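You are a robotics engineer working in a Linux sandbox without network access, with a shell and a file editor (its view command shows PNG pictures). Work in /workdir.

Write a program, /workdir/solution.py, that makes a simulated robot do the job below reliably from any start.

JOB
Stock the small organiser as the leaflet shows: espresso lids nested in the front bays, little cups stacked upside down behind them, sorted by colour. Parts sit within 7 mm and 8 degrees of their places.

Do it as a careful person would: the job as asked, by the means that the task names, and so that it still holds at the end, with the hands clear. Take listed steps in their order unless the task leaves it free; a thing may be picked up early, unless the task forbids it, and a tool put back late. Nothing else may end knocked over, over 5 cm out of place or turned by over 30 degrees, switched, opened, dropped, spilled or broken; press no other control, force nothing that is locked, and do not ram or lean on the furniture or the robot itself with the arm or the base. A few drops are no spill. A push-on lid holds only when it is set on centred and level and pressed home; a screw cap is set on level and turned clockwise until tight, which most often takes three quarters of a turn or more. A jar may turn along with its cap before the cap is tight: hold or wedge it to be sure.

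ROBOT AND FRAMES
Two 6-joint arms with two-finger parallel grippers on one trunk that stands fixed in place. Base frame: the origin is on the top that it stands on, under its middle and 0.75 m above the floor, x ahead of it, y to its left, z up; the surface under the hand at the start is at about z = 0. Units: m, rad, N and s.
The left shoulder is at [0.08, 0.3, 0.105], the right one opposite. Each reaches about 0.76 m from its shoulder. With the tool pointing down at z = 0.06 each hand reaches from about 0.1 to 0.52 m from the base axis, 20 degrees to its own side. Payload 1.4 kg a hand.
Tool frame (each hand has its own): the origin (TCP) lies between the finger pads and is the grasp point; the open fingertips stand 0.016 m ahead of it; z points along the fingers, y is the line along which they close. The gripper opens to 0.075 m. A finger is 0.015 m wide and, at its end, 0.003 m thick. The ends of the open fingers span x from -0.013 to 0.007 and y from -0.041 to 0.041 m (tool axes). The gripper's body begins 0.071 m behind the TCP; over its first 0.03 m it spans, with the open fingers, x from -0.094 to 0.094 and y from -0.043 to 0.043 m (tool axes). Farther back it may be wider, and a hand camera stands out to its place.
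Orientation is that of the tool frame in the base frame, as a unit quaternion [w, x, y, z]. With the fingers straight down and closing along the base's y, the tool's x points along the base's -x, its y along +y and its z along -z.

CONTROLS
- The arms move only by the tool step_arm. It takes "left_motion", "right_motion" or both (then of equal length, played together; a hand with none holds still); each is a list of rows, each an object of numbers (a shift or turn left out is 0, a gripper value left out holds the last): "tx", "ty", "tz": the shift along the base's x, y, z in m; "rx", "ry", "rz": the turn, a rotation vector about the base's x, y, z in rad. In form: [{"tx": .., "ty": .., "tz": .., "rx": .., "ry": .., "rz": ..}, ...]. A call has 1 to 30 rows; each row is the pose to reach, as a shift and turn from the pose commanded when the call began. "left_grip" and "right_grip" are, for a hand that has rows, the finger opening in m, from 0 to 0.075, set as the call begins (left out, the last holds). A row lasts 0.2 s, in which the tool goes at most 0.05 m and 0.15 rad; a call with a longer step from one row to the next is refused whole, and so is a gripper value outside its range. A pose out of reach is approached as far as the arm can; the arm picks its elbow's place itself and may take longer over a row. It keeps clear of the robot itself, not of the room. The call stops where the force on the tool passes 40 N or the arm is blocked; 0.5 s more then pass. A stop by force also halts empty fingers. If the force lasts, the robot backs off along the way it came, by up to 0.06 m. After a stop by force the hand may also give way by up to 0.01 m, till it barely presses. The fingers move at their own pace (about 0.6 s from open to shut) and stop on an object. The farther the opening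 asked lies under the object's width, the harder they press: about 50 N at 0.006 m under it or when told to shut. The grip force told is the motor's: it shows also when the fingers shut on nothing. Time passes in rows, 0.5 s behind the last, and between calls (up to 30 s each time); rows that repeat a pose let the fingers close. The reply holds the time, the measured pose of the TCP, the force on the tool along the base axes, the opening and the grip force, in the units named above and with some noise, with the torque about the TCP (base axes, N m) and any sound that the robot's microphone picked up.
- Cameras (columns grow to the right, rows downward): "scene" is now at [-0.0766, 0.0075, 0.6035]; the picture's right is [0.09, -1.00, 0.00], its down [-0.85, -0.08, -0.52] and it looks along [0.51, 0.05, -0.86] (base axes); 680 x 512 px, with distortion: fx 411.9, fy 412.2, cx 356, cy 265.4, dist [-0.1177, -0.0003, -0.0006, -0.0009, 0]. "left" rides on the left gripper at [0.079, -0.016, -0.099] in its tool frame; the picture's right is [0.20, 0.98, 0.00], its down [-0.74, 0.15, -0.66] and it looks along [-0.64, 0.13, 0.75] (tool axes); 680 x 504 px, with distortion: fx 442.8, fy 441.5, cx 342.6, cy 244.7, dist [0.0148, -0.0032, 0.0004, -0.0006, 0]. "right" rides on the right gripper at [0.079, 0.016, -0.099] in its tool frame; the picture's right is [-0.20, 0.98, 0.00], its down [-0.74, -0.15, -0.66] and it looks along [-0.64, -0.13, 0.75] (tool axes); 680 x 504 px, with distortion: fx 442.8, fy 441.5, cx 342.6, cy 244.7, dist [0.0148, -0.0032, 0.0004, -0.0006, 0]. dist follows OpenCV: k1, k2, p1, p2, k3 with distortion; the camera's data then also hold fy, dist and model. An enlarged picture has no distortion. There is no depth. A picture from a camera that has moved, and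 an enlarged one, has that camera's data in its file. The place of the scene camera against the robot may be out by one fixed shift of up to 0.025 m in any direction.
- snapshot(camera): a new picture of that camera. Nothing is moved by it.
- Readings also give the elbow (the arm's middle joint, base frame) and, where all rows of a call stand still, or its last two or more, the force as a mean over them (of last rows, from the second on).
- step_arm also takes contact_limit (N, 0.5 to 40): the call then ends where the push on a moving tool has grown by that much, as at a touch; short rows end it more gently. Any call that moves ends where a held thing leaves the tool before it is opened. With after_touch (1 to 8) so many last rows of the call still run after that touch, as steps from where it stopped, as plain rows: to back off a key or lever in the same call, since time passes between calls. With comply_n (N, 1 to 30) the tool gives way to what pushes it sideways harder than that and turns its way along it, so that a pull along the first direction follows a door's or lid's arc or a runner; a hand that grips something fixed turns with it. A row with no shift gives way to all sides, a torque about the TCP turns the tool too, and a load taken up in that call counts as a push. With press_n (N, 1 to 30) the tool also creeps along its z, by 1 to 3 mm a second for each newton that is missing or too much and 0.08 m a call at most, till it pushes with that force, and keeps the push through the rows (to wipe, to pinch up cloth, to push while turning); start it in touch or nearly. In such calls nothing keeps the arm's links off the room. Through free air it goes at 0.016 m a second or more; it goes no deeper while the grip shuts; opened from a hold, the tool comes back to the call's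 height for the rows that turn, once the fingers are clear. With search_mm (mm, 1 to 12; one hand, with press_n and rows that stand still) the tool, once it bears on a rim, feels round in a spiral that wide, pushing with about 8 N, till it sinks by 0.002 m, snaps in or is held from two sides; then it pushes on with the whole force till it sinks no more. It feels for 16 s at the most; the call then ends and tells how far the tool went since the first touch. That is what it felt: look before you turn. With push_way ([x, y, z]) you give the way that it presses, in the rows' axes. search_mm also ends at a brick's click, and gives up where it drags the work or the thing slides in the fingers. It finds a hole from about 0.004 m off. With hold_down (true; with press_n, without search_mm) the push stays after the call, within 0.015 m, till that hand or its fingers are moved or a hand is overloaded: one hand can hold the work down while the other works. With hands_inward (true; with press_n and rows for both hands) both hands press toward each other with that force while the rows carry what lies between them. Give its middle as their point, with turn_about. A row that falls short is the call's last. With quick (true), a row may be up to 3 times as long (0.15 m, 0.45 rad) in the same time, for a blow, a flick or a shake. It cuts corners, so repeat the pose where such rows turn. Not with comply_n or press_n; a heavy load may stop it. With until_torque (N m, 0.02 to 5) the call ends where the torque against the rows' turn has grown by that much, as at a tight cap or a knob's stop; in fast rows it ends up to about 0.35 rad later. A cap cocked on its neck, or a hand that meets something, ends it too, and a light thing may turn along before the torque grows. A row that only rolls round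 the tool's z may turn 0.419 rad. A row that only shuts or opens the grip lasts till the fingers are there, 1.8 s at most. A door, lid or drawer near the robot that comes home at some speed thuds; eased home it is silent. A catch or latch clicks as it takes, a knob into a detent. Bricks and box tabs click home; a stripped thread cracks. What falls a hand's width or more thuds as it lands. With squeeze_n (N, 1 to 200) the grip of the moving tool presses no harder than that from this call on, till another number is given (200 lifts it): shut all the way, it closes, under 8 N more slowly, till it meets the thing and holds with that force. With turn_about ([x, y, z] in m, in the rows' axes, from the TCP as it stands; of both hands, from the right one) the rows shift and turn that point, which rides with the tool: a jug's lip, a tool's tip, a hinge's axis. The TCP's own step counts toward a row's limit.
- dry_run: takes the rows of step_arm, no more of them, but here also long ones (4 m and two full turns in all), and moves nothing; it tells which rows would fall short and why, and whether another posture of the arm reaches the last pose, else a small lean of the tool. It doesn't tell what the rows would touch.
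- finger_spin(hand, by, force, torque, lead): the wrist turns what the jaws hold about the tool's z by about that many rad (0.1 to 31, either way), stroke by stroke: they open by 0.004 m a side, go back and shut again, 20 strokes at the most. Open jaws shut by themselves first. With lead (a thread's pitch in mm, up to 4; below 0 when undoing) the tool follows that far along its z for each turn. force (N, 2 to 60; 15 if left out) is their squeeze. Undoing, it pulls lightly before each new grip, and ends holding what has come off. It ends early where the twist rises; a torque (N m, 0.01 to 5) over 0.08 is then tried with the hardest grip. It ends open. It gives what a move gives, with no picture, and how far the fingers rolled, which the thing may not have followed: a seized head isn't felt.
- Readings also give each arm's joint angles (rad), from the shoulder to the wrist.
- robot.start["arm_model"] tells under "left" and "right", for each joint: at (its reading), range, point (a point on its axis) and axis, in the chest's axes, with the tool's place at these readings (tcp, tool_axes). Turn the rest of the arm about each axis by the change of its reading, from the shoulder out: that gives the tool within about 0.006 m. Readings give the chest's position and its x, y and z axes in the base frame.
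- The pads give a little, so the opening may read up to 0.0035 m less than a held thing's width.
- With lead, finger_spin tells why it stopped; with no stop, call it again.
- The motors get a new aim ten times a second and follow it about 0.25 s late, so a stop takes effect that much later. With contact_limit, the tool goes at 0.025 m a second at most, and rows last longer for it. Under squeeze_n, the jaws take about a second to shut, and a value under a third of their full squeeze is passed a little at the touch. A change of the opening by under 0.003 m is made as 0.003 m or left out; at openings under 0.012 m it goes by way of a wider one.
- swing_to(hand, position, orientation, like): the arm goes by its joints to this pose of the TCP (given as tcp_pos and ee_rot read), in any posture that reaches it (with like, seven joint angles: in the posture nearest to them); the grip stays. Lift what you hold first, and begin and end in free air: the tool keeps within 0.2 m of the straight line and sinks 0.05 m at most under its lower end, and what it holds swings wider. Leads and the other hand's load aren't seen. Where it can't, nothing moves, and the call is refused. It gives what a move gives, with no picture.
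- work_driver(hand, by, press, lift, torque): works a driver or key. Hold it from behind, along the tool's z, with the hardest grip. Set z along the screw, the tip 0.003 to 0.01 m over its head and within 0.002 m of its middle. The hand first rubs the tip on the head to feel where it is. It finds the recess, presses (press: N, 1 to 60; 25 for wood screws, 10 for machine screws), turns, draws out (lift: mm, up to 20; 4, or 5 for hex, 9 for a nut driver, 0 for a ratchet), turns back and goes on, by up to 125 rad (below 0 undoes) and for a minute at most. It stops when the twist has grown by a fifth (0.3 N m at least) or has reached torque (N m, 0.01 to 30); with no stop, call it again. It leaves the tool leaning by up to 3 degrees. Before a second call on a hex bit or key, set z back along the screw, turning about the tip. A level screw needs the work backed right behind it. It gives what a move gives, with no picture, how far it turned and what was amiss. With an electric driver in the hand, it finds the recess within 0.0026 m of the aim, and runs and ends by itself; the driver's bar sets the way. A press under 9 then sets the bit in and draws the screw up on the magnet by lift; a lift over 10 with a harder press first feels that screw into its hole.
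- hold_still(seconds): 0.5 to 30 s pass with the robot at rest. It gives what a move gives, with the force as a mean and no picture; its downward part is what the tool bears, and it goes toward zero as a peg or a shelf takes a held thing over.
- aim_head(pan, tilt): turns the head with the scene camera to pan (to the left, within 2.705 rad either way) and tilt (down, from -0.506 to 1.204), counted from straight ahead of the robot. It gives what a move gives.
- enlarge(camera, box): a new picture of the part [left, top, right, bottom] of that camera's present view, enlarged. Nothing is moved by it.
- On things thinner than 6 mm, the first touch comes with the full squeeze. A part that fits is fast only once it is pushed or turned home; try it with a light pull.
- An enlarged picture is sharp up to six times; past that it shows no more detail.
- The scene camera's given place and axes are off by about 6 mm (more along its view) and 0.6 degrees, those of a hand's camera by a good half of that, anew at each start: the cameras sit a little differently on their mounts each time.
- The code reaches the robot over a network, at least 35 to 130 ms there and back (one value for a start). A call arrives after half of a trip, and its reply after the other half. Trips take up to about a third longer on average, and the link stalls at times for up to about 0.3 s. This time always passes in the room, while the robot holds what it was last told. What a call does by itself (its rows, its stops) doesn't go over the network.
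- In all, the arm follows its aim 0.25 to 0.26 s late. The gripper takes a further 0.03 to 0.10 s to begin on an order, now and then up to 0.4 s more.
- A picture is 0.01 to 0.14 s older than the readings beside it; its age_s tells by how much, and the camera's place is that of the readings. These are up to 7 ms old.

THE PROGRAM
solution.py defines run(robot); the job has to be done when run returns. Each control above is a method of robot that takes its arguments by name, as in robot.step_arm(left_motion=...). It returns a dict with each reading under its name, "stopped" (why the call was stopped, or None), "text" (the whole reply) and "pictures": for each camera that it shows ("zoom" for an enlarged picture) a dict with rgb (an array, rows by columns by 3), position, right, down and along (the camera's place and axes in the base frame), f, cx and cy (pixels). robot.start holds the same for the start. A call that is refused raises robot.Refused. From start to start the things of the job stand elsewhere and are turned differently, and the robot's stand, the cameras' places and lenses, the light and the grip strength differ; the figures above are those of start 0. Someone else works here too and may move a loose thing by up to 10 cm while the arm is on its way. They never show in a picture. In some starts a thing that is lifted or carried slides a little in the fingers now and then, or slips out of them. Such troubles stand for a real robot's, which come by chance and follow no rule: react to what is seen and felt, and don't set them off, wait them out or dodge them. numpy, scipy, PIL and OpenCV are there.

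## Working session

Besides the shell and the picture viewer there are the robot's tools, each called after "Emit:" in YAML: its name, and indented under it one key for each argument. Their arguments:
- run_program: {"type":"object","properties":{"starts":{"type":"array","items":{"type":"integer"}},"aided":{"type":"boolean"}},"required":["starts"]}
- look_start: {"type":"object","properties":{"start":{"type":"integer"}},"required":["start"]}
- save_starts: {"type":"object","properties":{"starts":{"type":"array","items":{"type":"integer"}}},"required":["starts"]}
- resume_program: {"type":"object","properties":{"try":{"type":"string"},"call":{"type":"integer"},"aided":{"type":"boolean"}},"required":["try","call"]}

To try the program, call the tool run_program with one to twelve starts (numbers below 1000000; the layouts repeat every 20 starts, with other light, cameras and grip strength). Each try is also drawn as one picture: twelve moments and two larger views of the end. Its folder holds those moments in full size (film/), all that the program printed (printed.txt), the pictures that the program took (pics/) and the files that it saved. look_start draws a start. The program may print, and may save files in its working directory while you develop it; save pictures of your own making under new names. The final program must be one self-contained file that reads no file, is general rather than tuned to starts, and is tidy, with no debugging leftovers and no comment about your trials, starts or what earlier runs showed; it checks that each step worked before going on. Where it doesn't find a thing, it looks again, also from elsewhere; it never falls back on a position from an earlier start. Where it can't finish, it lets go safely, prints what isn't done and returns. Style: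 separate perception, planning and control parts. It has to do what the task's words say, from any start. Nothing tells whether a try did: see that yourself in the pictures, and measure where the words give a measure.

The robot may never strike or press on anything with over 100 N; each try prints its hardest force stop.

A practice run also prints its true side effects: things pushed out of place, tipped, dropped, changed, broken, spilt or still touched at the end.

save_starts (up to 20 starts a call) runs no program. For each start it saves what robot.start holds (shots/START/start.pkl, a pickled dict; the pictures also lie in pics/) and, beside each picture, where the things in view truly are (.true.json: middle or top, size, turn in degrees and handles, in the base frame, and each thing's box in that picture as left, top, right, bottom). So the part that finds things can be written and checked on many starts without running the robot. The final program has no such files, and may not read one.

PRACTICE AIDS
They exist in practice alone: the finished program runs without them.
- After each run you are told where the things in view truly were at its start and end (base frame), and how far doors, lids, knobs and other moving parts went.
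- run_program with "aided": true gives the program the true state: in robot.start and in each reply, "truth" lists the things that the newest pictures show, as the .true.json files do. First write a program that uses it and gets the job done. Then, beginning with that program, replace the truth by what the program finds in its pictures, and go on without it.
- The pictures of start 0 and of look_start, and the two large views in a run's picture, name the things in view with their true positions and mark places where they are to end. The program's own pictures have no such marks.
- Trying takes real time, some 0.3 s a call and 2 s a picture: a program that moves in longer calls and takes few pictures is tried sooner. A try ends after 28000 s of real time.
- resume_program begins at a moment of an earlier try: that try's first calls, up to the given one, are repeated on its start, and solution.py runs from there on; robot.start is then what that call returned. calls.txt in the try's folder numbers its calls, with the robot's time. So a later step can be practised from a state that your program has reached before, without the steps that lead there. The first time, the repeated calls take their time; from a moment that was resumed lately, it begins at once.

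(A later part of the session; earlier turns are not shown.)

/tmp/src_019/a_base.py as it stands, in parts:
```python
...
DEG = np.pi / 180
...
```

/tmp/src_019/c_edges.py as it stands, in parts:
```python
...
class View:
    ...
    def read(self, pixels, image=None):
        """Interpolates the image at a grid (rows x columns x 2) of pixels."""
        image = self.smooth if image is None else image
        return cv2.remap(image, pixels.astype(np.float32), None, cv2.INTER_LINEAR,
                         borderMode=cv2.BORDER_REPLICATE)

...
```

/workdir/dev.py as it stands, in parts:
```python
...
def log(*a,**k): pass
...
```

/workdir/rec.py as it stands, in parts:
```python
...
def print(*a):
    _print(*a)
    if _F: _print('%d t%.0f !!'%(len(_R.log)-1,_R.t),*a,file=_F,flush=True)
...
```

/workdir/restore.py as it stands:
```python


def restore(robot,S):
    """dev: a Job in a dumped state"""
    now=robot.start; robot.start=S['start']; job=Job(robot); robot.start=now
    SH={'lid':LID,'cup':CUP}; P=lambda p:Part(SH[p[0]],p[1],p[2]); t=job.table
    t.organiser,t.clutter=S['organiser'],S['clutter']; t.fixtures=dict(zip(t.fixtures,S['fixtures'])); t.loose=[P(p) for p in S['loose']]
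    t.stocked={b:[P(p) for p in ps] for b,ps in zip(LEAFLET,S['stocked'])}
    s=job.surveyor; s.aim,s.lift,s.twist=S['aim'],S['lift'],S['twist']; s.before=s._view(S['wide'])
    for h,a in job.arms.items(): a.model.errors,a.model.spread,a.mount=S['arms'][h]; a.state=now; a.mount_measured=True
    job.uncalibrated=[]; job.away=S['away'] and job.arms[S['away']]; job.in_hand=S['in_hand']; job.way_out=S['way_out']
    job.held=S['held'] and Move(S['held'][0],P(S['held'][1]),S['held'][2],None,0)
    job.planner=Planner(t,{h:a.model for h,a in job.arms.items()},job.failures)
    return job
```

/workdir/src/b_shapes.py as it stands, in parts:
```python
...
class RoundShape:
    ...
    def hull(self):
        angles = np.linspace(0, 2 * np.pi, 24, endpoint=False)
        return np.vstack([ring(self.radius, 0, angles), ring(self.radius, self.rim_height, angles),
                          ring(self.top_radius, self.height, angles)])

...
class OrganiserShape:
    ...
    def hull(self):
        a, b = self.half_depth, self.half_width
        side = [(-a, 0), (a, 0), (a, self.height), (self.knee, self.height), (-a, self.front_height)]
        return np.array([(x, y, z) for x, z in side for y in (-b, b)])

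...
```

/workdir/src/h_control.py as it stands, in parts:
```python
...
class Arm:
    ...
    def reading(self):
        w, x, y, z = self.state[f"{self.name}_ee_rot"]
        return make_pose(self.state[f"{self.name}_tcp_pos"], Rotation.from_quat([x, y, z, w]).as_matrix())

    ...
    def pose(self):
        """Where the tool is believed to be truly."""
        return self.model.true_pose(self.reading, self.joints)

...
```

```bash
cd /workdir && grep -v "^      TRUE" runs/022_start49/dev.txt | cut -c1-220 | sed -n 130,260p | grep -v "bay s\|top {\|insp"; cat pv.py; cat mkresume.py; cat build.sh; cat rec.py
```

```text
142 t1080 down [-0.6  0.1  0.5 -0.  -0.1 -0.1] gap 75.0/0.0 Fz 1.4
143 t1081 grip [-0.3  0.5  0.1  0.2 -0.1 -0. ] gap 64.5/14.9 Fz 0.2
145 t1082 held s0.79 v0.76 [ 0.4  0.6  0.4  0.9  1.5 -0. ] gap 64.5/14.3 Fz -0.9 mark None
146 t1082 held s0.80 v0.76 [-0.  0.  0.  0.  0. -0.] gap 64.5/14.3 Fz -0.9 mark None
150 t1090 survey org [340.4 -88.4] -0.5 loose 1 all True 
150 t1090 MOVE white lid at (0.176, -0.140) left lean -30 yaw -77 -> 45 [170.  80.] cost 6.4
153 t1104 held s0.88 v0.76 [ 0.2 -0.2 -1.2 -0.1  0.  -0. ] gap 64.5/14.9 Fz 0.6 mark None
154 t1106 down [ 1.1  1.4 -8.5 -0.1  0.5  0.2] gap 64.5/14.7 Fz 0.0
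155 t1107 down [ 0.1  0.8  0.4 -0.2 -0.5  0. ] gap 64.5/14.7 Fz 2.4
157 t1110 open gap 74.5/0.1 Fz 0.6
163 t1119 fallen s0.77 v1.00 {'shape': 'lid', 'spot': array([0.1, 0. , 0. ]), 'at': array([0.1, 0. , 0. ]), 'tilt': 180, 'low': -1}
163 t1119 survey org [340.4 -88.4] -0.5 loose 1 all True 
163 t1119 MOVE white lid at (0.126, 0.032) left lean 145 yaw 25 -> 25 UP world lean -35 side -0 cost 7.3
166 t1142 sight s0.69 v1.00 [-1.  -2.2 -0.1  0.9  1.4 -0. ]
168 t1144 sight s0.62 v1.00 [-0.1 -0.8 -1.8 -2.5 -2.5 -0. ]
169 t1146 down [-0.5  1.  -8.3 -0.3 -0.3 -0.1] gap 74.5/0.0 Fz 1.0
170 t1147 down [ 1.4 -0.5  1.4 -0.  -0.2  0.1] gap 74.5/0.0 Fz -0.2
171 t1148 grip [ 1.7 -0.8  1.4 -0.2 -0.3  0. ] gap 64.3/10.6 Fz 0.1
173 t1149 held s0.65 v0.83 [-0.3  1.7  0.7 -0.1 -0.6 -0. ] gap 64.5/10.1 Fz -1.8 mark None
174 t1149 held s0.65 v0.83 [-0.  -0.   0.   0.1 -0.2  0. ] gap 64.5/10.1 Fz -1.8 mark None
178 t1157 survey org [340.4 -88.4] -0.5 loose 1 all True 
178 t1157 MOVE white lid at (0.126, 0.032) left lean 38 yaw 25 -> -75 [150. -80.] cost 5.5
181 t1168 held s0.67 v0.85 [ 0.8 -3.1 -1.8  5.3  1.4  0.7] gap 64.3/10.3 Fz -0.5 mark None
182 t1170 down [-0.5  0.1 -9.  -0.2  0.  -0.1] gap 64.3/10.2 Fz 0.5
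183 t1171 down [-1.1  3.5 -5.5  1.4  0.3  0.1] gap 64.3/10.6 Fz 2.1
184 t1172 down+ [-1.1  3.3 -5.2  1.4  0.5  0.2] gap 64.3/10.2 Fz 2.7
186 t1176 open gap 75.0/0.1 Fz 4.5
192 t1184 fallen s0.82 v1.00 {'shape': 'lid', 'spot': array([ 0.1, -0.1,  0. ]), 'at': array([ 0.2, -0.1,  0. ]), 'tilt': 48, 'low': -26}
193 t1184 fallen s0.43 v1.00 {'shape': 'lid', 'spot': array([0.2, 0.4, 0. ]), 'at': array([0.2, 0.4, 0. ]), 'tilt': 112, 'low': 1}
194 t1184 fallen s0.73 v1.00 {'shape': 'lid', 'spot': array([0.1, 0.4, 0. ]), 'at': array([0.1, 0.3, 0.1]), 'tilt': 121, 'low': 41}
194 t1184 survey org [340.4 -88.4] -0.5 loose 1 all True 
194 t1184 MOVE white lid at (0.356, -0.251) right lean 17 yaw 76 -> 45 [170.   0.] cost 10.9
197 t1219 locate s0.68 v1.00 [-0.5  1.5 -1.8  0.3 -1.5  0.1] {'again': False}
197 t1219 mark mark 0
200 t1221 locate s0.57 v1.00 [-1.  -0.8  1.6  0.1 -0.2  0. ] {'again': True}
200 t1221 mark mark 2
201 t1222 down [ 0.8  0.7 -8.6  0.1  0.1  0.5] gap 75.0/0.0 Fz 0.5
202 t1223 down [-0.9 -0.7 -0.6  0.4 -0.1 -0. ] gap 75.0/0.1 Fz 1.7
204 t1225 grip [-0.8 -0.7 -0.6  0.3 -0.3 -0. ] gap 64.3/13.1 Fz 3.6
206 t1226 held s0.65 v0.86 [ 0.6  0.5  0.7 -1.2  0.9 -5. ] gap 64.3/12.7 Fz -0.9 mark -5
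208 t1231 held s0.65 v0.87 [ 0.3  0.1 -0.5 -0.6 -0.   0.9] gap 64.3/13.1 Fz 0.0 mark 1
209 t1233 down [ -0.3   0.2 -19.1   0.2   0.1  -0.1] gap 64.3/13.1 Fz -0.1
210 t1234 down [-0.3 -0.5 -8.5  0.   0.1  0. ] gap 64.3/13.1 Fz -0.6
211 t1235 down [-0.2 -0.8 -0.4  0.1  0.   0.1] gap 64.3/12.4 Fz -0.4
212 t1236 open gap 75.0/0.1 Fz 0.7
218 t1244 fallen s0.72 v1.00 {'shape': 'lid', 'spot': array([0.2, 0. , 0. ]), 'at': array([ 0.2,  0. , -0. ]), 'tilt': 4, 'low': -12}
219 t1244 fallen s0.51 v1.00 {'shape': 'cup', 'spot': array([ 0.3, -0.2,  0. ]), 'at': array([ 0.3, -0.2,  0. ]), 'tilt': 74, 'low': -5}
220 t1244 fallen s0.82 v1.00 {'shape': 'lid', 'spot': array([ 0.1, -0.1,  0. ]), 'at': array([ 0.2, -0.1,  0. ]), 'tilt': 48, 'low': -26}
234 t1276 survey org [340.4 -88.4] -0.5 loose 2 all True 
234 t1276 MOVE white lid at (0.170, 0.000) right lean 17 yaw 95 -> -1 BAY cost 7.2
237 t1290 locate s0.64 v1.00 [-0.8  0.4 -0.4  0.2 -2.   0.1] {'again': False}
237 t1290 mark mark 3
239 t1291 locate s0.59 v1.00 [-0.4  0.2  0.4 -0.4  0.1 -0. ] {'again': True}
239 t1291 mark mark -1
240 t1293 down [-0.8 -2.4 -9.5 -0.4  0.  -0.6] gap 75.0/0.0 Fz -0.8
241 t1294 down [ 0.4 -1.  -1.3  0.1 -0.2  0.1] gap 75.0/0.1 Fz 3.4
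243 t1296 grip [ 0.2 -1.  -1.2  0.1 -0.1  0.4] gap 64.5/14.6 Fz 3.2
245 t1297 held s0.66 v0.88 [-0.2 -0.   0.4 -0.8  0.6 -1. ] gap 64.5/14.8 Fz -1.9 mark -1
247 t1302 held s0.79 v0.88 [-0.1 -0.1  0.3 -0.8 -0.7  0. ] gap 64.5/14.6 Fz -0.8 mark 0
247 t1302 locate s0.69 v0.51 [ 1.  -2.   1.   0.   0.3 -0.3] {'again': False}
250 t1305 held s0.74 v0.88 [-0.3 -0.   0.2  0.3  0.5  0. ] gap 64.5/14.7 Fz 0.9 mark 0
250 t1305 locate s0.67 v0.30 [-1.1  1.1 -0.7  0.1  0.4  0.1] {'again': True}
251 t1306 down [ -0.8   0.4 -20.6  -0.1  -0.2  -0.2] gap 64.5/14.3 Fz 1.0
252 t1307 down [ 0.4  1.1 -6.5  0.2 -0.3 -0.4] gap 64.5/14.9 Fz -0.1
253 t1308 down [ 0.1 -0.8 -0.8 -0.  -0.2  0.1] gap 64.5/14.8 Fz -0.2
254 t1308 turned gap 64.5/14.8 Fz -0.2 mark 0
255 t1310 open gap 68.5/0.1 Fz 0.2
263 t1320 fallen s0.16 v1.00 {'shape': 'lid', 'spot': array([0.2, 0. , 0. ]), 'at': array([0.2, 0. , 0. ]), 'tilt': 90, 'low': 2}
264 t1320 fallen s0.72 v1.00 {'shape': 'lid', 'spot': array([ 0.3, -0. ,  0. ]), 'at': array([ 0.3, -0. ,  0. ]), 'tilt': 5, 'low': -3}
265 t1320 fallen s0.58 v1.00 {'shape': 'lid', 'spot': array([0.5, 0.4, 0. ]), 'at': array([0.5, 0.4, 0. ]), 'tilt': 133, 'low': -1}
265 t1320 judge {'dev': np.float64(0.25)}
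265 t1320 survey org [340.4 -88.4] -0.5 loose 0 all True 
265 t1320 !! Trying again, because none of the white lids can be found or reached.
268 t1320 fallen s0.17 v1.00 {'shape': 'lid', 'spot': array([0.2, 0. , 0. ]), 'at': array([0.2, 0. , 0. ]), 'tilt': 91, 'low': 2}
269 t1320 fallen s0.72 v1.00 {'shape': 'lid', 'spot': array([ 0.3, -0. ,  0. ]), 'at': array([ 0.3, -0. ,  0. ]), 'tilt': 5, 'low': -3}
270 t1320 fallen s0.44 v1.00 {'shape': 'lid', 'spot': array([0.7, 0.4, 0. ]), 'at': array([0.7, 0.4, 0. ]), 'tilt': 99, 'low': 8}
271 t1320 fallen s0.79 v1.00 {'shape': 'lid', 'spot': array([ 0.3, -0.1,  0. ]), 'at': array([ 0.3, -0.1, -0. ]), 'tilt': 3, 'low': -17}
271 t1320 survey org [340.4 -88.4] -0.5 loose 0 all True 
271 t1320 !! Trying again, because none of the white lids can be found or reached.
274 t1320 fallen s0.17 v1.00 {'shape': 'lid', 'spot': array([0.2, 0. , 0. ]), 'at': array([0.2, 0. , 0. ]), 'tilt': 93, 'low': 2}
275 t1320 fallen s0.72 v1.00 {'shape': 'lid', 'spot': array([ 0.3, -0. ,  0. ]), 'at': array([ 0.3, -0. ,  0. ]), 'tilt': 5, 'low': -3}
276 t1320 fallen s0.46 v1.00 {'shape': 'lid', 'spot': array([0.7, 0.4, 0. ]), 'at': array([0.7, 0.4, 0. ]), 'tilt': 99, 'low': 5}
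277 t1320 fallen s0.78 v1.00 {'shape': 'lid', 'spot': array([ 0.3, -0.1,  0. ]), 'at': array([ 0.3, -0.1, -0. ]), 'tilt': 3, 'low': -17}
277 t1320 survey org [340.4 -88.4] -0.5 loose 0 all True 
277 t1320 !! Trying again, because none of the white lids can be found or reached.
280 t1320 fallen s0.16 v1.00 {'shape': 'lid', 'spot': array([0.2, 0. , 0. ]), 'at': array([ 0.2, -0. ,  0. ]), 'tilt': 89, 'low': 12}
281 t1320 fallen s0.73 v1.00 {'shape': 'lid', 'spot': array([ 0.3, -0. ,  0. ]), 'at': array([ 0.3, -0. ,  0. ]), 'tilt': 5, 'low': -3}
282 t1320 fallen s0.53 v1.00 {'shape': 'lid', 'spot': array([0.7, 0.4, 0. ]), 'at': array([0.6, 0.4, 0. ]), 'tilt': 83, 'low': 7}
282 t1320 survey org [340.4 -88.4] -0.5 loose 0 all True 
282 t1320 !! Trying again, because none of the white lids can be found or reached.
285 t1320 fallen s0.16 v1.00 {'shape': 'lid', 'spot': array([0.2, 0. , 0. ]), 'at': array([0.2, 0. , 0. ]), 'tilt': 90, 'low': 1}
286 t1320 fallen s0.72 v1.00 {'shape': 'lid', 'spot': array([ 0.3, -0. ,  0. ]), 'at': array([ 0.3, -0. ,  0. ]), 'tilt': 5, 'low': -3}
287 t1320 fallen s0.46 v1.00 {'shape': 'lid', 'spot': array([0.7, 0.4, 0. ]), 'at': array([0.7, 0.4, 0. ]), 'tilt': 84, 'low': 8}
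288 t1320 fallen s0.78 v1.00 {'shape': 'lid', 'spot': array([ 0.3, -0.1,  0. ]), 'at': array([ 0.3, -0.1, -0. ]), 'tilt': 3, 'low': -17}
288 t1320 survey org [340.4 -88.4] -0.5 loose 0 all True 
288 t1320 !! Trying again, because none of the white lids can be found or reached.
from dev import *
# pv.py run cols scale gamma call call ...   (pictures by call index; a-b ranges take all hand pictures)
d=glob.glob('runs/'+sys.argv[1])[0]; rec=pickle.load(open(d+'/log.pkl','rb')); ims=[]
for a in sys.argv[5:]:
    ks=range(int(a.split('-')[0]),int(a.split('-')[1])+1) if '-' in a else [int(a)]
    for k in ks:
        if k<len(rec):
            for n,p in (rec[k][2].get('pictures') or {}).items():
                if '-' in a and n not in HANDS: continue
                ims.append(label(np.ascontiguousarray((255*(np.asarray(p['rgb'])/255)**float(sys.argv[4])).astype(np.uint8)),'%d %s'%(k,n),(5,30),1.0))
sheet(ims,cols=int(sys.argv[2]),scale=float(sys.argv[3]))
# mkresume.py state.pkl [rest] [extra.py] -> dev build that goes on from a dumped state
import sys,pickle,zlib,base64,os,numpy as np,cv2
S=pickle.load(open(sys.argv[1],'rb')); S.pop('reply'); st=S['start']=dict(S['start']); st.pop('truth',None)
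st['pictures']={h:dict(p,rgb=np.zeros((16,16,3),np.uint8)) for h,p in st['pictures'].items()}
S['wide']=dict(S['wide'],rgb=cv2.imencode('.jpg',np.asarray(S['wide']['rgb']),[cv2.IMWRITE_JPEG_QUALITY,97])[1].tobytes())
if 'rest' in sys.argv: S['away']=None
extra=''.join(open(a).read() for a in sys.argv[2:] if a.endswith('.py'))
open('/tmp/x_resume.py','w').write(open('restore.py').read()+'''
def _run(robot):
    import zlib,base64
    S=_pk.loads(zlib.decompress(base64.b64decode(%r)))
    S['wide']['rgb']=cv2.imdecode(np.frombuffer(S['wide']['rgb'],np.uint8),1)
    job=restore(robot,S); job.withdraw=lambda arm:None; job.go_to_rest(); job.run()
'''%base64.b64encode(zlib.compress(pickle.dumps(S))).decode()+extra)
os.system('./build.sh dev /tmp/x_resume.py')
#!/bin/bash
# dev build (default) or final build
cd /workdir
if [ "$1" = final ]; then cat src/*.py | grep -v '#DEV$' | sed -e :a -e '/^\n*$/{$d;N;ba' -e '}' > solution.py; else cat src/*.py rec.py $2 > solution.py; fi
python -m py_compile solution.py && wc -l solution.py


# ---- dev recording
import pickle as _pk, time as _tm
class Rec:
    def __init__(s,robot):
        s._r=robot; s.start=robot.start; s.Refused=robot.Refused; s.log=[('start',{},robot.start)]; s.truth=robot.start.get('truth'); s.t=0
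    def __getattr__(s,n):
        f=getattr(s._r,n)
        def g(**a):
            r=f(**a); s.log.append((n,a,r)); s.t=r.get('time_s',s.t)
            if r.get('truth'): s.truth=r['truth']
            return r
        return g
    def save(s): _pk.dump(s.log,open('log.pkl','wb'))
np.set_printoptions(precision=1,suppress=True,linewidth=200)
def md(d): return np.r_[d[:3]/MM,d[3:]/DEG]
_R=None; _F=None; _print=print
def print(*a):
    _print(*a)
    if _F: _print('%d t%.0f !!'%(len(_R.log)-1,_R.t),*a,file=_F,flush=True)
def log(tag,fit=None,err=None,arm=None,move=None,table=None,**k):
    o=['%d t%.0f'%(len(_R.log)-1,_R.t) if _R else '',tag]
    if fit is not None: o.append('s%.2f v%.2f'%(fit.support,fit.seen))
    if err is not None: o.append(str(md(err)))
    if arm is not None: o.append('gap %.1f/%.1f Fz %.1f'%(arm.gap/MM,arm.state[arm.name+'_grip_force'],arm.state[arm.name+'_force'][2]))
    if 'mark' in k: m=k.pop('mark'); o.append('mark '+('None' if m is None else '%.0f'%(m/DEG)))
    if move is not None:
        G=move.part.pose@move.grasp; Q=(move.target or move.part).pose@move.grasp; yaw=lambda G: np.arctan2(-G[0,1],G[1,1])/DEG
        o.append('%s %s lean %.0f yaw %.0f -> %.0f %s cost %.1f'%(move.part,move.hand,np.arctan2(-move.grasp[2,0],-move.grasp[2,2])/DEG,yaw(G),yaw(Q),'UP world lean %.0f side %.0f'%(np.arctan2(-G[2,0],-G[2,2])/DEG,np.arcsin(G[2,1])/DEG) if move.target is None else 'BAY' if move.target.bay else move.target.pose[:2,3]/MM,move.cost))
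    if table is not None:
        o.append('org %s %.1f loose %d all %s'%(table.organiser[:2,3]/MM,yaw_of(table.organiser)/DEG,len(table.loose),not table.lost()))
    if k: o.append(str(k))
    if tag in('SEAT','survey') and _R and _R.truth:
        T=_R.truth if isinstance(_R.truth,list) else _R.truth['things']
        org=[t for t in T if t['name']=='small organiser']
        if org and tag=='survey':
            O=upright((*org[0]['centre'][:2],0),(org[0]['yaw']+90)*DEG)
            for t in T:
                if t['name'] in('espresso lid','little paper cup'):
                    p=apply(inverse(O),t['centre'])/MM
                    if abs(p[0])<80 and abs(p[1])<101: o.append('\n      TRUE %s %s z %.0f yaw %.0f tilt %s'%(t['name'][-3:],np.array([p[0]-np.sign(p[0])*38.3,p[1]-np.sign(p[1])*49.5]),t['foot_top_z'][0]*1000,t['yaw']-org[0]['yaw'],t['tilt']))
                    elif t['tilt']>3: o.append('\n      TRUE TIPPED %s'%t)
    _print(*o,file=_F,flush=True)
_run=run
def run(robot):
    global _R,_F
    _R=Rec(robot); _F=open('dev.txt','w')
    try: _run(_R)
    finally: _R.save()
```

View /workdir/runs/022_start49/film.png

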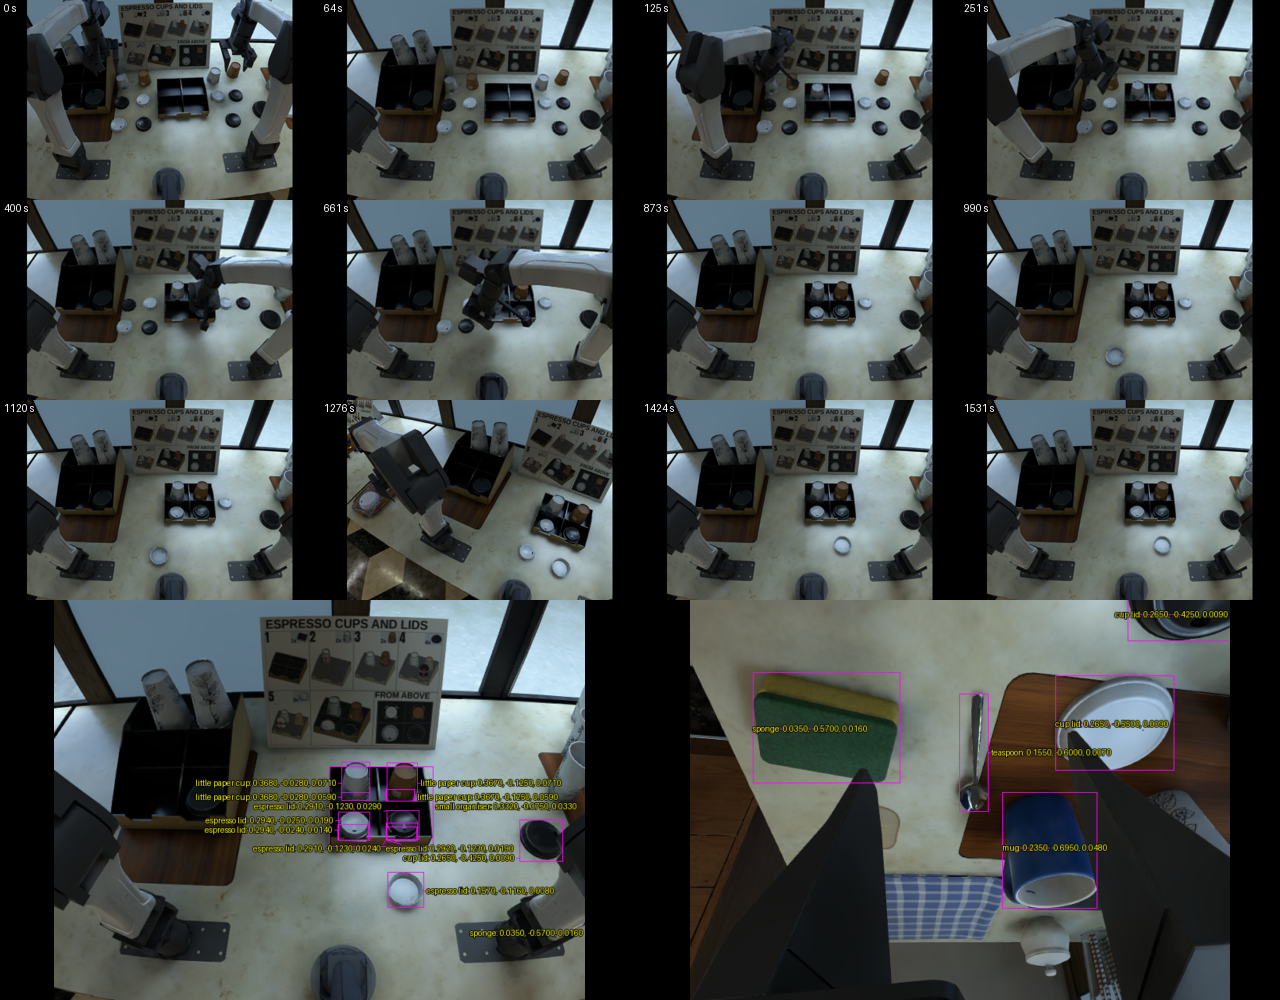

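```bash
cd /workdir && cat dev.py | head -50; cat > t51.py <<'E'
from dev import *
rec=pickle.load(open('runs/022_start49/log.pkl','rb'))
def show(k):
    n,a,r=rec[k]
    if 'left_tcp_pos' not in r: print(k,n); return
    w,x,y,z=r['left_ee_rot']; R=Rotation.from_quat([x,y,z,w]).as_matrix()
    last=a.get('left_motion',[{}])[-1]
    print(k,n,len(a.get('left_motion',[])),np.round(np.array(r['left_tcp_pos'])*1000,1),'lean %.1f'%(np.arctan2(-R[2,0],-R[2,2])/DEG),'F',r['left_force'],'gap',r['left_finger_gap'],r['left_grip_force'],{k:round(v,4) for k,v in last.items()},r['stopped'], r['text'][:0])
for k in [*range(25,33),*range(94,99),*range(123,130),*range(154,159),*range(182,188)]: show(k)
print(rec[29][2]['text']); print(rec[30][2]['text']);print(rec[53][2]['text'])
E
python t51.py; python pv.py '022*' 3 0.7 0.7 17 25 46 93 122 181
```

```text
import pickle, json, sys, glob, os, dataclasses
exec(''.join(open(f).read() for f in sorted(glob.glob('/workdir/src/*.py'))))
def log(*a,**k): pass
from PIL import Image
from scipy.optimize import least_squares
np.set_printoptions(precision=2,suppress=True,linewidth=170)
def loadlog(d): return {n:e for n,e in pickle.load(open(f'/workdir/runs/{d}/log.pkl','rb')) if 'pic' in e}
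def toolpose(e,h):
    q=e[h+'_ee_rot']; return make_pose(e[h+'_tcp_pos'],Rotation.from_quat([q[1],q[2],q[3],q[0]]).as_matrix())
def draw(view,items,gamma=0.7,scale=1):
    im=(255*(view.rgb/255)**gamma).astype(np.uint8)
    im[view.open==0]=(im[view.open==0]*0.6+np.array([0,0,70])).astype(np.uint8)
    im=cv2.resize(im,None,fx=scale,fy=scale,interpolation=cv2.INTER_CUBIC)
    for it in items:
        shape,pose=it[:2]; col=it[2] if len(it)>2 else (255,0,0)
        _,px,_=outline_in(view,shape,pose)
        for p in px:
            if np.abs(p).max()<3000: cv2.circle(im,tuple(np.rint(((p+0.5)*scale-0.5)*16).astype(int)),14,col,-1,cv2.LINE_AA,4)
    return im
def sheet(ims,out='/workdir/v/a.png',cols=3,scale=1.0):
    ims=[cv2.resize(i,None,fx=scale,fy=scale,interpolation=cv2.INTER_AREA) if scale!=1 else i for i in ims]
    w=max(i.shape[1] for i in ims); h=max(i.shape[0] for i in ims)
    M=np.zeros((h*((len(ims)+cols-1)//cols),w*cols,3),np.uint8)
    for k,i in enumerate(ims): M[(k//cols)*h:(k//cols)*h+i.shape[0],(k%cols)*w:(k%cols)*w+i.shape[1]]=i
    Image.fromarray(M).save(out)
def label(im,t,at=(5,20),s=0.55):
    cv2.putText(im,t,at,0,s,(0,0,0),3); cv2.putText(im,t,at,0,s,(255,255,0),1); return im
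def mmdeg(d): return np.r_[d[:3]/MM,d[3:]/DEG]
def nominal(h):
    s=1 if h=='right' else -1
    R=np.array([[-s*0.2030,0.9792,0],[-0.7384,-s*0.1531,-0.6569],[-0.6432,-s*0.1334,0.7540]]).T
    return make_pose([0.079,s*0.0162,-0.0996],Rotation.from_matrix(R).as_matrix())
U=np.array([MM,MM,MM,DEG,DEG,DEG])
def shapefit(items,mk,v,vsig,iters=4,reach=3):
    """items: [view,arg,key,pose,prior,sig]; joint GN on shape + pose per key"""
    v0=v.copy(); keys=sorted({i[2] for i in items}); poses={i[2]:i[3] for i in items}; pri={i[2]:(i[4],i[5]) for i in items}
    n=len(v)
    for it in range(iters):
        N=n+6*len(keys); H=np.zeros((N,N)); g=np.zeros(N); rs=[]
        for view,arg,key,*_ in items:
            pose=poses[key]; pts,px,nr=outline_in(view,mk(v,arg),pose)
            off,stg=edges_across(view,px,nr,reach); w=stg*np.exp(-0.5*(off/(reach*0.6))**2); k=w.argmax(1); ar=np.arange(len(k))
            r=off[ar,k]; W=((w.max(1)>0.3)&view.shows(px))/(1+(r/1.0)**2)/4
            J=np.zeros((len(r),N))
            for j in range(n):
                for e in (1e-3,-1e-3,1e-5):
                    v2=v.copy(); v2[j]+=e; p2=outline_in(view,mk(v2,arg),pose)[1]
                    if p2.shape==px.shape and np.abs(p2-px).max()<1: J[:,j]=((p2-px)*nr).sum(1)/e; break
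            o=n+6*keys.index(key)
            for j in range(6):
25 snapshot
26 step_arm 1 [145.1  81.6  51.6] lean -44.3 F [-0.7, -0.4, 1.5] gap 0.064 14.0 {'tx': -0.0028, 'ty': -0.0053, 'tz': -0.0088, 'rx': -0.0047, 'ry': 0.0081, 'rz': -0.0012} None 
27 step_arm 2 [142.7  81.   40.3] lean -44.2 F [0.0, -0.7, -0.1] gap 0.064 13.4 {'tx': -0.0018, 'ty': -0.0004, 'tz': -0.0121, 'rx': -0.0007, 'ry': -0.0047, 'rz': -0.0033} None 
28 step_arm 3 [143.   79.7  31.4] lean -44.2 F [0.3, -0.7, 0.8] gap 0.064 13.0 {'tx': 0.0004, 'ty': 0.0001, 'tz': -0.0087, 'rx': 0.0016, 'ry': -0.0011, 'rz': -0.0002} None 
29 step_arm 9 [162.7 102.6  30.7] lean -35.2 F [0.7, -0.8, 0.0] gap 0.064 13.5 {'tx': 0.0222, 'ty': 0.026, 'tz': -0.0025, 'rx': 0.1272, 'ry': -0.129, 'rz': -0.0127} None 
30 step_arm 1 [163.9 105.3  28.2] lean -34.4 F [1.3, -0.5, -0.5] gap 0.0747 0.0 {'tx': 0.0, 'ty': 0.0, 'tz': 0.0, 'rx': 0.0, 'ry': 0.0, 'rz': 0.0} None 
31 step_arm 4 [165.2 104.6  57.4] lean -33.9 F [-0.8, -0.5, -1.5] gap 0.0747 0.0 {'tx': 0.0007, 'ty': 0.0002, 'tz': 0.031, 'rx': 0.0004, 'ry': 0.0016, 'rz': -0.0007} None 
32 step_arm 20 [228.  351.9 148.7] lean 4.7 F [0.7, -0.6, 1.2] gap 0.0747 0.1 {'tx': 0.0653, 'ty': 0.2475, 'tz': 0.091, 'rx': 0.2509, 'ry': -0.6369, 'rz': -0.53} None 
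94 step_arm 3 [146.2  83.4  56. ] lean -43.8 F [-1.6, 0.4, 1.3] gap 0.0643 14.2 {'tx': 0.001, 'ty': -0.0034, 'tz': -0.0173, 'rx': 0.0003, 'ry': 0.0003, 'rz': -0.0045} None 
95 step_arm 3 [145.5  82.4  48. ] lean -43.8 F [-0.2, 0.1, 0.8] gap 0.0643 14.1 {'tx': -0.0004, 'ty': -0.0004, 'tz': -0.0085, 'rx': -0.0028, 'ry': -0.0008, 'rz': -0.0073} None 
96 step_arm 10 [159.7  95.1  42.8] lean -39.3 F [-0.6, 0.2, 5.6] gap 0.0643 13.4 {'tx': 0.0191, 'ty': 0.0224, 'tz': -0.0192, 'rx': 0.1212, 'ry': -0.1247, 'rz': -0.0134} None 
97 step_arm 1 [164.6 103.   31.6] lean -35.1 F [-0.4, 0.2, 1.5] gap 0.075 0.0 {'tx': 0.0, 'ty': 0.0, 'tz': 0.0, 'rx': 0.0, 'ry': 0.0, 'rz': 0.0} None 
98 step_arm 5 [165.  104.4  66.7] lean -34.7 F [-0.6, 0.9, -0.5] gap 0.075 0.0 {'tx': 0.001, 'ty': 0.0002, 'tz': 0.0405, 'rx': 0.0004, 'ry': 0.0014, 'rz': -0.0008} None 
123 step_arm 1 [168.9 -80.1  45.1] lean 45.2 F [-0.1, 0.7, 0.1] gap 0.0643 12.5 {'tx': -0.0019, 'ty': -0.0052, 'tz': -0.009, 'rx': 0.0095, 'ry': 0.0018, 'rz': -0.0044} None 
124 step_arm 2 [168.1 -83.   36.6] lean 45.8 F [0.3, 0.5, 1.4] gap 0.0643 12.8 {'tx': -0.0005, 'ty': -0.0006, 'tz': -0.0099, 'rx': -0.0041, 'ry': 0.0029, 'rz': 0.0082} None 
125 step_arm 3 [168.8 -83.9  32.5] lean 46.4 F [0.0, -0.5, 1.0] gap 0.0643 12.5 {'tx': 0.0001, 'ty': 0.0024, 'tz': -0.0093, 'rx': 0.008, 'ry': 0.0033, 'rz': 0.0073} None 
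126 step_arm 1 [170.2 -84.3  32. ] lean 46.4 F [-1.0, 2.2, 3.9] gap 0.0643 12.8 {'tx': -0.0006, 'ty': 0.0033, 'tz': -0.0052, 'rx': 0.0168, 'ry': 0.0058, 'rz': 0.0005} None 
127 step_arm 12 [165.2 -70.2  32.7] lean 41.0 F [0.4, 0.7, 3.8] gap 0.0643 12.6 {'tx': -0.0131, 'ty': 0.0398, 'tz': -0.0175, 'rx': 0.2085, 'ry': 0.0668, 'rz': -0.0032} None 
128 step_arm 1 [157.6 -47.6  12.1] lean 34.2 F [0.8, -0.8, 2.1] gap 0.075 0.1 {'tx': 0.0, 'ty': 0.0, 'tz': 0.0, 'rx': 0.0, 'ry': 0.0, 'rz': 0.0} None 
129 step_arm 5 [155.  -37.5  45.5] lean 31.4 F [0.2, 0.0, 0.0] gap 0.075 0.0 {'tx': 0.0008, 'ty': -0.0001, 'tz': 0.0468, 'rx': 0.0015, 'ry': 0.0005, 'rz': -0.0001} None 
154 step_arm 3 [143.7  80.3  54. ] lean -43.5 F [0.8, 0.5, 0.0] gap 0.0645 14.7 {'tx': -0.0015, 'ty': -0.0031, 'tz': -0.0163, 'rx': -0.0037, 'ry': 0.0065, 'rz': 0.0001} None 
155 step_arm 3 [144.6  80.7  45.5] lean -44.3 F [0.6, 0.0, 2.4] gap 0.0645 14.7 {'tx': 0.0008, 'ty': 0.0013, 'tz': -0.0081, 'rx': -0.0014, 'ry': 0.0101, 'rz': 0.0033} None 
156 step_arm 10 [159.8  95.6  43.9] lean -39.3 F [-0.2, -0.7, 6.0] gap 0.0645 15.0 {'tx': 0.0193, 'ty': 0.0238, 'tz': -0.0167, 'rx': 0.1257, 'ry': -0.1326, 'rz': -0.0163} None 
157 step_arm 1 [163.9 103.5  32. ] lean -35.0 F [0.2, 0.1, 0.6] gap 0.0745 0.1 {'tx': 0.0, 'ty': 0.0, 'tz': 0.0, 'rx': 0.0, 'ry': 0.0, 'rz': 0.0} None 
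158 step_arm 4 [163.6 104.4  64.7] lean -34.7 F [-1.5, 1.2, 0.1] gap 0.0745 0.0 {'tx': 0.0009, 'ty': 0.0002, 'tz': 0.0373, 'rx': 0.0003, 'ry': 0.0016, 'rz': -0.0008} None 
182 step_arm 3 [168.2 -82.4  35.6] lean 45.8 F [-0.1, 0.2, 0.5] gap 0.0643 10.2 {'tx': -0.0022, 'ty': -0.0012, 'tz': -0.0186, 'rx': -0.0046, 'ry': -0.0026, 'rz': -0.0094} None 
183 step_arm 3 [168.8 -86.1  31.7] lean 47.5 F [-0.4, -0.2, 2.1] gap 0.0643 10.6 {'tx': -0.0006, 'ty': 0.0002, 'tz': -0.0089, 'rx': -0.0025, 'ry': 0.0009, 'rz': -0.0015} None 
184 step_arm 1 [168.8 -85.9  31.5] lean 47.5 F [0.4, 0.4, 2.7] gap 0.0643 10.2 {'tx': -0.0012, 'ty': 0.0039, 'tz': -0.005, 'rx': 0.0263, 'ry': 0.0057, 'rz': 0.0014} None 
185 step_arm 13 [166.6 -70.5  32.3] lean 40.8 F [1.2, -0.1, 3.9] gap 0.0643 10.3 {'tx': -0.012, 'ty': 0.0425, 'tz': -0.0171, 'rx': 0.2284, 'ry': 0.0647, 'rz': -0.0004} None 
186 step_arm 1 [158.6 -49.7  11.7] lean 34.7 F [1.1, 1.6, 4.5] gap 0.075 0.1 {'tx': 0.0, 'ty': 0.0, 'tz': 0.0, 'rx': 0.0, 'ry': 0.0, 'rz': 0.0} None 
187 step_arm 5 [154.6 -33.8  42.8] lean 30.7 F [-0.1, 0.2, -0.1] gap 0.075 0.0 {'tx': 0.0007, 'ty': -0.0001, 'tz': 0.0441, 'rx': 0.0014, 'ry': 0.0009, 'rz': -0.0003} None 
time_s: 828.1
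left_tcp_pos: [0.1627, 0.1026, 0.0307]
left_ee_rot: [-0.284, -0.324, 0.896, -0.103]
left_force: [0.7, -0.8, 0.0]
left_ft_torque: [-0.02, 0.0, -0.04]
left_finger_gap: 0.064
left_grip_force: 13.5
left_joint angles: [0.506, 0.12, 0.0, 2.347, 0.923, 1.004, 1.127]
left_elbow: [0.1048, 0.2751, 0.367]
right_tcp_pos: [0.1297, -0.4565, 0.1516]
right_ee_rot: [0.048, 0.566, 0.822, -0.034]
right_force: [0.6, -0.2, -0.3]
right_ft_torque: [0.01, 0.0, 0.03]
right_finger_gap: 0.075
right_grip_force: 0.1
right_joint angles: [-1.157, -0.319, 0.0, 1.97, 1.37, 1.578, 0.047]
right_elbow: [0.0348, -0.2428, 0.356]
left joints allow a turn about the tool's z of: [3.491, -0.873]
chest position: [0.0002, 0.0, 0.105]
chest axes: [[1.0, 0.0, 0.0], [0.0, 1.0, 0.0], [0.0, 0.0, 1.0]]
head pan, tilt: [0.0, 0.951]
time_s: 829.1
left_tcp_pos: [0.1639, 0.1053, 0.0282]
left_ee_rot: [-0.279, -0.326, 0.898, -0.097]
left_force: [1.3, -0.5, -0.5]
left_mean force: [-0.14, -0.07, 0.25]
left_ft_torque: [-0.03, 0.02, 0.0]
left_finger_gap: 0.0747
left_grip_force: 0.0
left_joint angles: [0.501, 0.122, 0.0, 2.349, 0.922, 1.021, 1.127]
left_elbow: [0.106, 0.2748, 0.3671]
right_tcp_pos: [0.1296, -0.4566, 0.1516]
right_ee_rot: [0.048, 0.566, 0.822, -0.034]
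right_force: [0.0, -0.1, 0.5]
right_mean force: [-0.32, 0.08, 0.03]
right_ft_torque: [0.0, -0.02, -0.01]
right_finger_gap: 0.075
right_grip_force: 0.0
right_joint angles: [-1.157, -0.319, 0.0, 1.97, 1.37, 1.578, 0.047]
right_elbow: [0.0348, -0.2428, 0.356]
left joints allow a turn about the tool's z of: [3.491, -0.873]
chest position: [0.0002, 0.0, 0.105]
chest axes: [[1.0, 0.0, 0.0], [0.0, 1.0, 0.0], [0.0, 0.0, 1.0]]
head pan, tilt: [0.0, 0.951]
time_s: 884.2
left_tcp_pos: [0.3271, 0.1359, 0.0754]
left_ee_rot: [0.297, 0.258, 0.919, -0.024]
left_force: [-0.5, 0.7, 1.1]
left_ft_torque: [0.03, 0.04, 0.0]
left_finger_gap: 0.0617
left_grip_force: 0.0
left_joint angles: [0.627, -0.176, 0.0, 2.255, 0.476, 1.724, 0.033]
left_elbow: [0.0389, 0.3149, 0.365]
right_tcp_pos: [0.1296, -0.4566, 0.1516]
right_ee_rot: [0.048, 0.566, 0.822, -0.034]
right_force: [0.4, 0.2, -0.5]
right_ft_torque: [0.01, -0.04, 0.03]
right_finger_gap: 0.075
right_grip_force: 0.0
right_joint angles: [-1.157, -0.319, 0.0, 1.97, 1.37, 1.578, 0.047]
right_elbow: [0.0348, -0.2428, 0.356]
left joints allow a turn about the tool's z of: [2.094, -2.094]
chest position: [0.0002, 0.0, 0.105]
chest axes: [[1.0, 0.0, 0.0], [0.0, 1.0, 0.0], [0.0, 0.0, 1.0]]
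head pan, tilt: [0.0, 0.951]
stopped in row 1 (left hand): the held thing left the tool; the commanded pose is now the measured one
```

View /workdir/v/a.png

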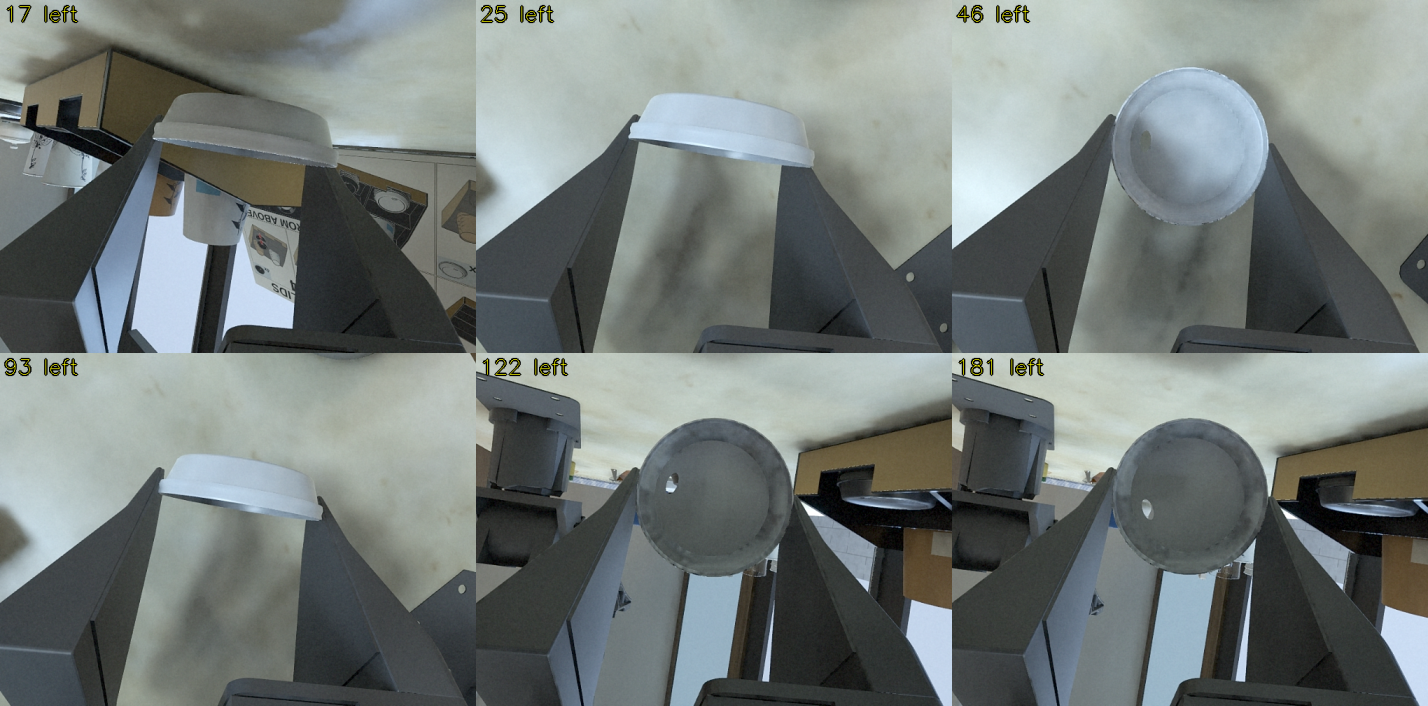

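```bash
cd /workdir && cat state.py restore.py; cp solution.py /tmp/sol_022.py
```

```text
# state.py solution run call... : replays a run with the program that made it; dumps the Job's state before those calls' successors
import sys,pickle,glob,os
src=open(sys.argv[1]).read(); os.makedirs('/tmp/rp',exist_ok=True); d=sys.argv[2]; calls=sorted(map(int,sys.argv[3:]))
G={'__name__':'__main__'}; exec(src,G); J=[]
_i=G['Job'].__init__
def init(s,r): J.append(s); _i(s,r)
G['Job'].__init__=init
def dump(k,rec):
    j=J[0]; t=j.table; P=lambda p:(p.shape.name,p.colour,p.pose)
    wide=[(i,r['pictures']['scene']) for i,(n,a,r) in enumerate(rec[:k+1]) if n=='snapshot' and a['camera']=='scene']
    S=dict(organiser=t.organiser,fixtures=list(t.fixtures.values()),loose=[P(p) for p in t.loose],stocked=[[P(p) for p in t.stocked[b]] for b in G['LEAFLET']],clutter=t.clutter,
      aim=j.surveyor.aim,lift=j.surveyor.lift,twist=j.surveyor.twist,wide=wide[-1][1],start=rec[0][2],arms={h:(a.model.errors,a.model.spread,a.mount) for h,a in j.arms.items()},
      away=j.away and j.away.name,held=j.held and (j.held.hand,P(j.held.part),j.held.grasp),in_hand=j.in_hand,way_out=j.way_out,reply=rec[k][2])
    pickle.dump(S,open(f'/workdir/runs/{d}/state{k}.pkl','wb')); print('dumped',k,wide[-1][0],flush=True)
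class Replay:
    class Refused(Exception): pass
    def __init__(s,d):
        s.rec=pickle.load(open(f'/workdir/runs/{d}/log.pkl','rb')); s.start=s.rec[0][2]; s.k=0
    def __getattr__(s,n):
        def g(**a):
            if s.k in calls: dump(s.k,s.rec)
            s.k+=1
            if s.k>calls[-1] or s.k>=len(s.rec) or s.rec[s.k][0]!=n: raise SystemExit('end of log %d'%s.k)
            return s.rec[s.k][2]
        return g
G['Rec'].save=lambda s:0; os.chdir('/tmp/rp')
try: G['run'](Replay(d))
except SystemExit as e: print(e)


def restore(robot,S):
    """dev: a Job in a dumped state"""
    now=robot.start; robot.start=S['start']; job=Job(robot); robot.start=now
    SH={'lid':LID,'cup':CUP}; P=lambda p:Part(SH[p[0]],p[1],p[2]); t=job.table
    t.organiser,t.clutter=S['organiser'],S['clutter']; t.fixtures=dict(zip(t.fixtures,S['fixtures'])); t.loose=[P(p) for p in S['loose']]
    t.stocked={b:[P(p) for p in ps] for b,ps in zip(LEAFLET,S['stocked'])}
    s=job.surveyor; s.aim,s.lift,s.twist=S['aim'],S['lift'],S['twist']; s.before=s._view(S['wide'])
    for h,a in job.arms.items(): a.model.errors,a.model.spread,a.mount=S['arms'][h]; a.state=now; a.mount_measured=True
    job.uncalibrated=[]; job.away=S['away'] and job.arms[S['away']]; job.in_hand=S['in_hand']; job.way_out=S['way_out']
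    job.held=S['held'] and Move(S['held'][0],P(S['held'][1]),S['held'][2],None,0)
    job.planner=Planner(t,{h:a.model for h,a in job.arms.items()},job.failures)
    return job
```

```bash
cd /workdir && cat > t52.py <<'E'
import sys,pickle,os,numpy as np
src=open('/tmp/sol_022.py').read(); os.makedirs('/tmp/rp',exist_ok=True)
G={'__name__':'__main__'}; exec(src,G)
r0=G['rolling']
def rolling(shape,in_hand,pose,grasp):
    o=r0(shape,in_hand,pose,grasp)
    print('waist in hand',G['waist_of'](shape,in_hand)*1000,'axis',in_hand[:3,2].round(2)*100)
    for p in o[[0,1,3,6,11]]: print('   ',p[:3,3]*1000,'tilt',np.degrees(np.arccos((p@in_hand)[2,2])).round(1),'low',(G['apply'](p@in_hand,shape.hull())[:,2].min()*1000).round(1),'grip low',(G['apply'](p,G['gripper_points'](0.064))[:,2].min()*1000).round(1))
    return o
G['rolling']=rolling
d0=G['Arm'].descend
def descend(s,g):
    d0(s,g); print('descended: goal',g[:3,3]*1000,'pose',s.pose[:3,3]*1000,'read',s.reading[:3,3]*1000)
G['Arm'].descend=descend
class Replay:
    class Refused(Exception): pass
    def __init__(s,d):
        s.rec=pickle.load(open(f'/workdir/runs/{d}/log.pkl','rb')); s.start=s.rec[0][2]; s.k=0
    def __getattr__(s,n):
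        def g(**a):
            s.k+=1
            if s.k>130 or s.rec[s.k][0]!=n: raise SystemExit('end of log %d'%s.k)
            return s.rec[s.k][2]
        return g
G['Rec'].save=lambda s:0; os.chdir('/tmp/rp')
try: G['run'](Replay('022_start49'))
except SystemExit as e: print(e)
E
export OMP_NUM_THREADS=1; time python t52.py
```

```text
descended: goal [302.   56.3  17.1] pose [303.   56.3  17.6] read [302.1  78.5   7.1]
waist in hand [7.4 0.3 2.4] axis [80. -2. 60.]
    [152.7  61.5  25.6] tilt 86.6 low -3.9 grip low -0.1
    [155.8  64.7  25.4] tilt 87.5 low -4.2 grip low 1.5
    [161.9  71.   23.3] tilt 89.4 low -6.5 grip low 2.9
    [169.5  78.9  19.6] tilt 92.3 low -10.6 grip low 3.0
    [175.6  85.2  19.9] tilt 97.0 low -10.9 grip low 3.0
waist in hand [ 8.4  0.1 -1.9] axis [78. -1. 63.]
    [150.   59.7  21.6] tilt 88.5 low -3.9 grip low -4.4
    [153.3  63.   21.5] tilt 89.5 low -4.0 grip low -2.7
    [159.7  69.4  19.5] tilt 91.4 low -6.2 grip low -1.1
    [167.8  77.7  19.6] tilt 94.3 low -6.5 grip low 3.0
    [174.5  84.4  19.9] tilt 99.1 low -6.6 grip low 3.0
descended: goal [150.   59.7  21.6] pose [149.7  58.2  21.5] read [143.   79.7  31.4]
descended: goal [131.9  42.9  19.5] pose [132.1  42.3  20.1] read [127.1  67.2  30.9]
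waist in hand [-0.5  0.   9.8] axis [-59.   0.  81.]
    [378.3  92.6  34.2] tilt 94.5 low -4.2 grip low 18.5
    [373.7  93.8  34.7] tilt 95.5 low -3.9 grip low 18.8
    [364.6  96.2  33.4] tilt 97.6 low -5.4 grip low 17.3
    [352.9  99.3  26.4] tilt 100.7 low -12.6 grip low 9.9
    [343.7 101.7  19.3] tilt 105.8 low -19.8 grip low 2.4
Trying again, because the left arm stopped: stopped in row 1 (left hand): the held thing left the tool; the commanded pose is now the measured one.
Drawing back again, because the white lid is not in the hand.
descended: goal [354.5 100.2  35.5] pose [354.7 100.3  36.4] read [352.1 122.2  24.1]
Trying again, because the white lid is not in the hand.
descended: goal [371.5  87.5  18.1] pose [372.5  87.3  17.7] read [368.5 113.5   7.2]
waist in hand [ 0.1  0.5 10.5] axis [80.  0. 60.]
    [152.3  61.5  36.5] tilt 86.4 low -3.9 grip low 11.0
    [155.3  64.6  36.3] tilt 87.3 low -4.2 grip low 12.5
    [161.2  70.4  34.1] tilt 89.2 low -6.6 grip low 13.8
    [168.5  77.8  26.7] tilt 92.0 low -14.3 grip low 10.1
    [174.1  83.4  19.9] tilt 96.7 low -21.5 grip low 3.0
waist in hand [-0.6  0.3 11.5] axis [80. -1. 60.]
    [152.4  61.6  37.7] tilt 86.3 low -3.9 grip low 12.2
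    [155.4  64.7  37.5] tilt 87.2 low -4.2 grip low 13.7
    [161.2  70.5  35.3] tilt 89.1 low -6.6 grip low 15.0
    [168.5  77.9  27.9] tilt 91.9 low -14.3 grip low 11.3
    [173.9  83.4  19.9] tilt 96.6 low -22.8 grip low 3.0
descended: goal [152.4  61.6  37.7] pose [152.   61.1  38.2] read [145.5  82.4  48. ]
descended: goal [127.   45.2  19.4] pose [127.2  44.9  19.5] read [122.3  69.8  30.3]
waist in hand [-0.7  0.   9.1] axis [-59.   1.  81.]
    [ 158.  -108.7   33.6] tilt 94.7 low -4.2 grip low 17.8
    [ 156.7 -104.1   34.1] tilt 95.7 low -3.8 grip low 18.1
    [154.2 -95.   32.8] tilt 97.8 low -5.3 grip low 16.6
    [150.9 -83.2  25.8] tilt 100.9 low -12.5 grip low 9.3
    [148.4 -74.   19.3] tilt 106.0 low -19.1 grip low 2.4
waist in hand [ 0.1  0.  10.1] axis [-58.   3.  81.]
    [ 158.7 -108.5   34.8] tilt 95.2 low -4.2 grip low 18.9
    [ 157.3 -103.9   35.3] tilt 96.2 low -3.8 grip low 19.3
    [154.6 -94.9  34.1] tilt 98.3 low -5.2 grip low 17.9
    [151.1 -83.1  27.2] tilt 101.4 low -12.4 grip low 10.6
    [148.4 -74.   19.3] tilt 106.6 low -20.3 grip low 2.4
descended: goal [ 158.7 -108.5   34.8] pose [ 160.6 -111.9   39.8] read [170.2 -84.3  32. ]
end of log 131
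real	2m6.549s
user	2m0.369s
sys	0m1.573s
```

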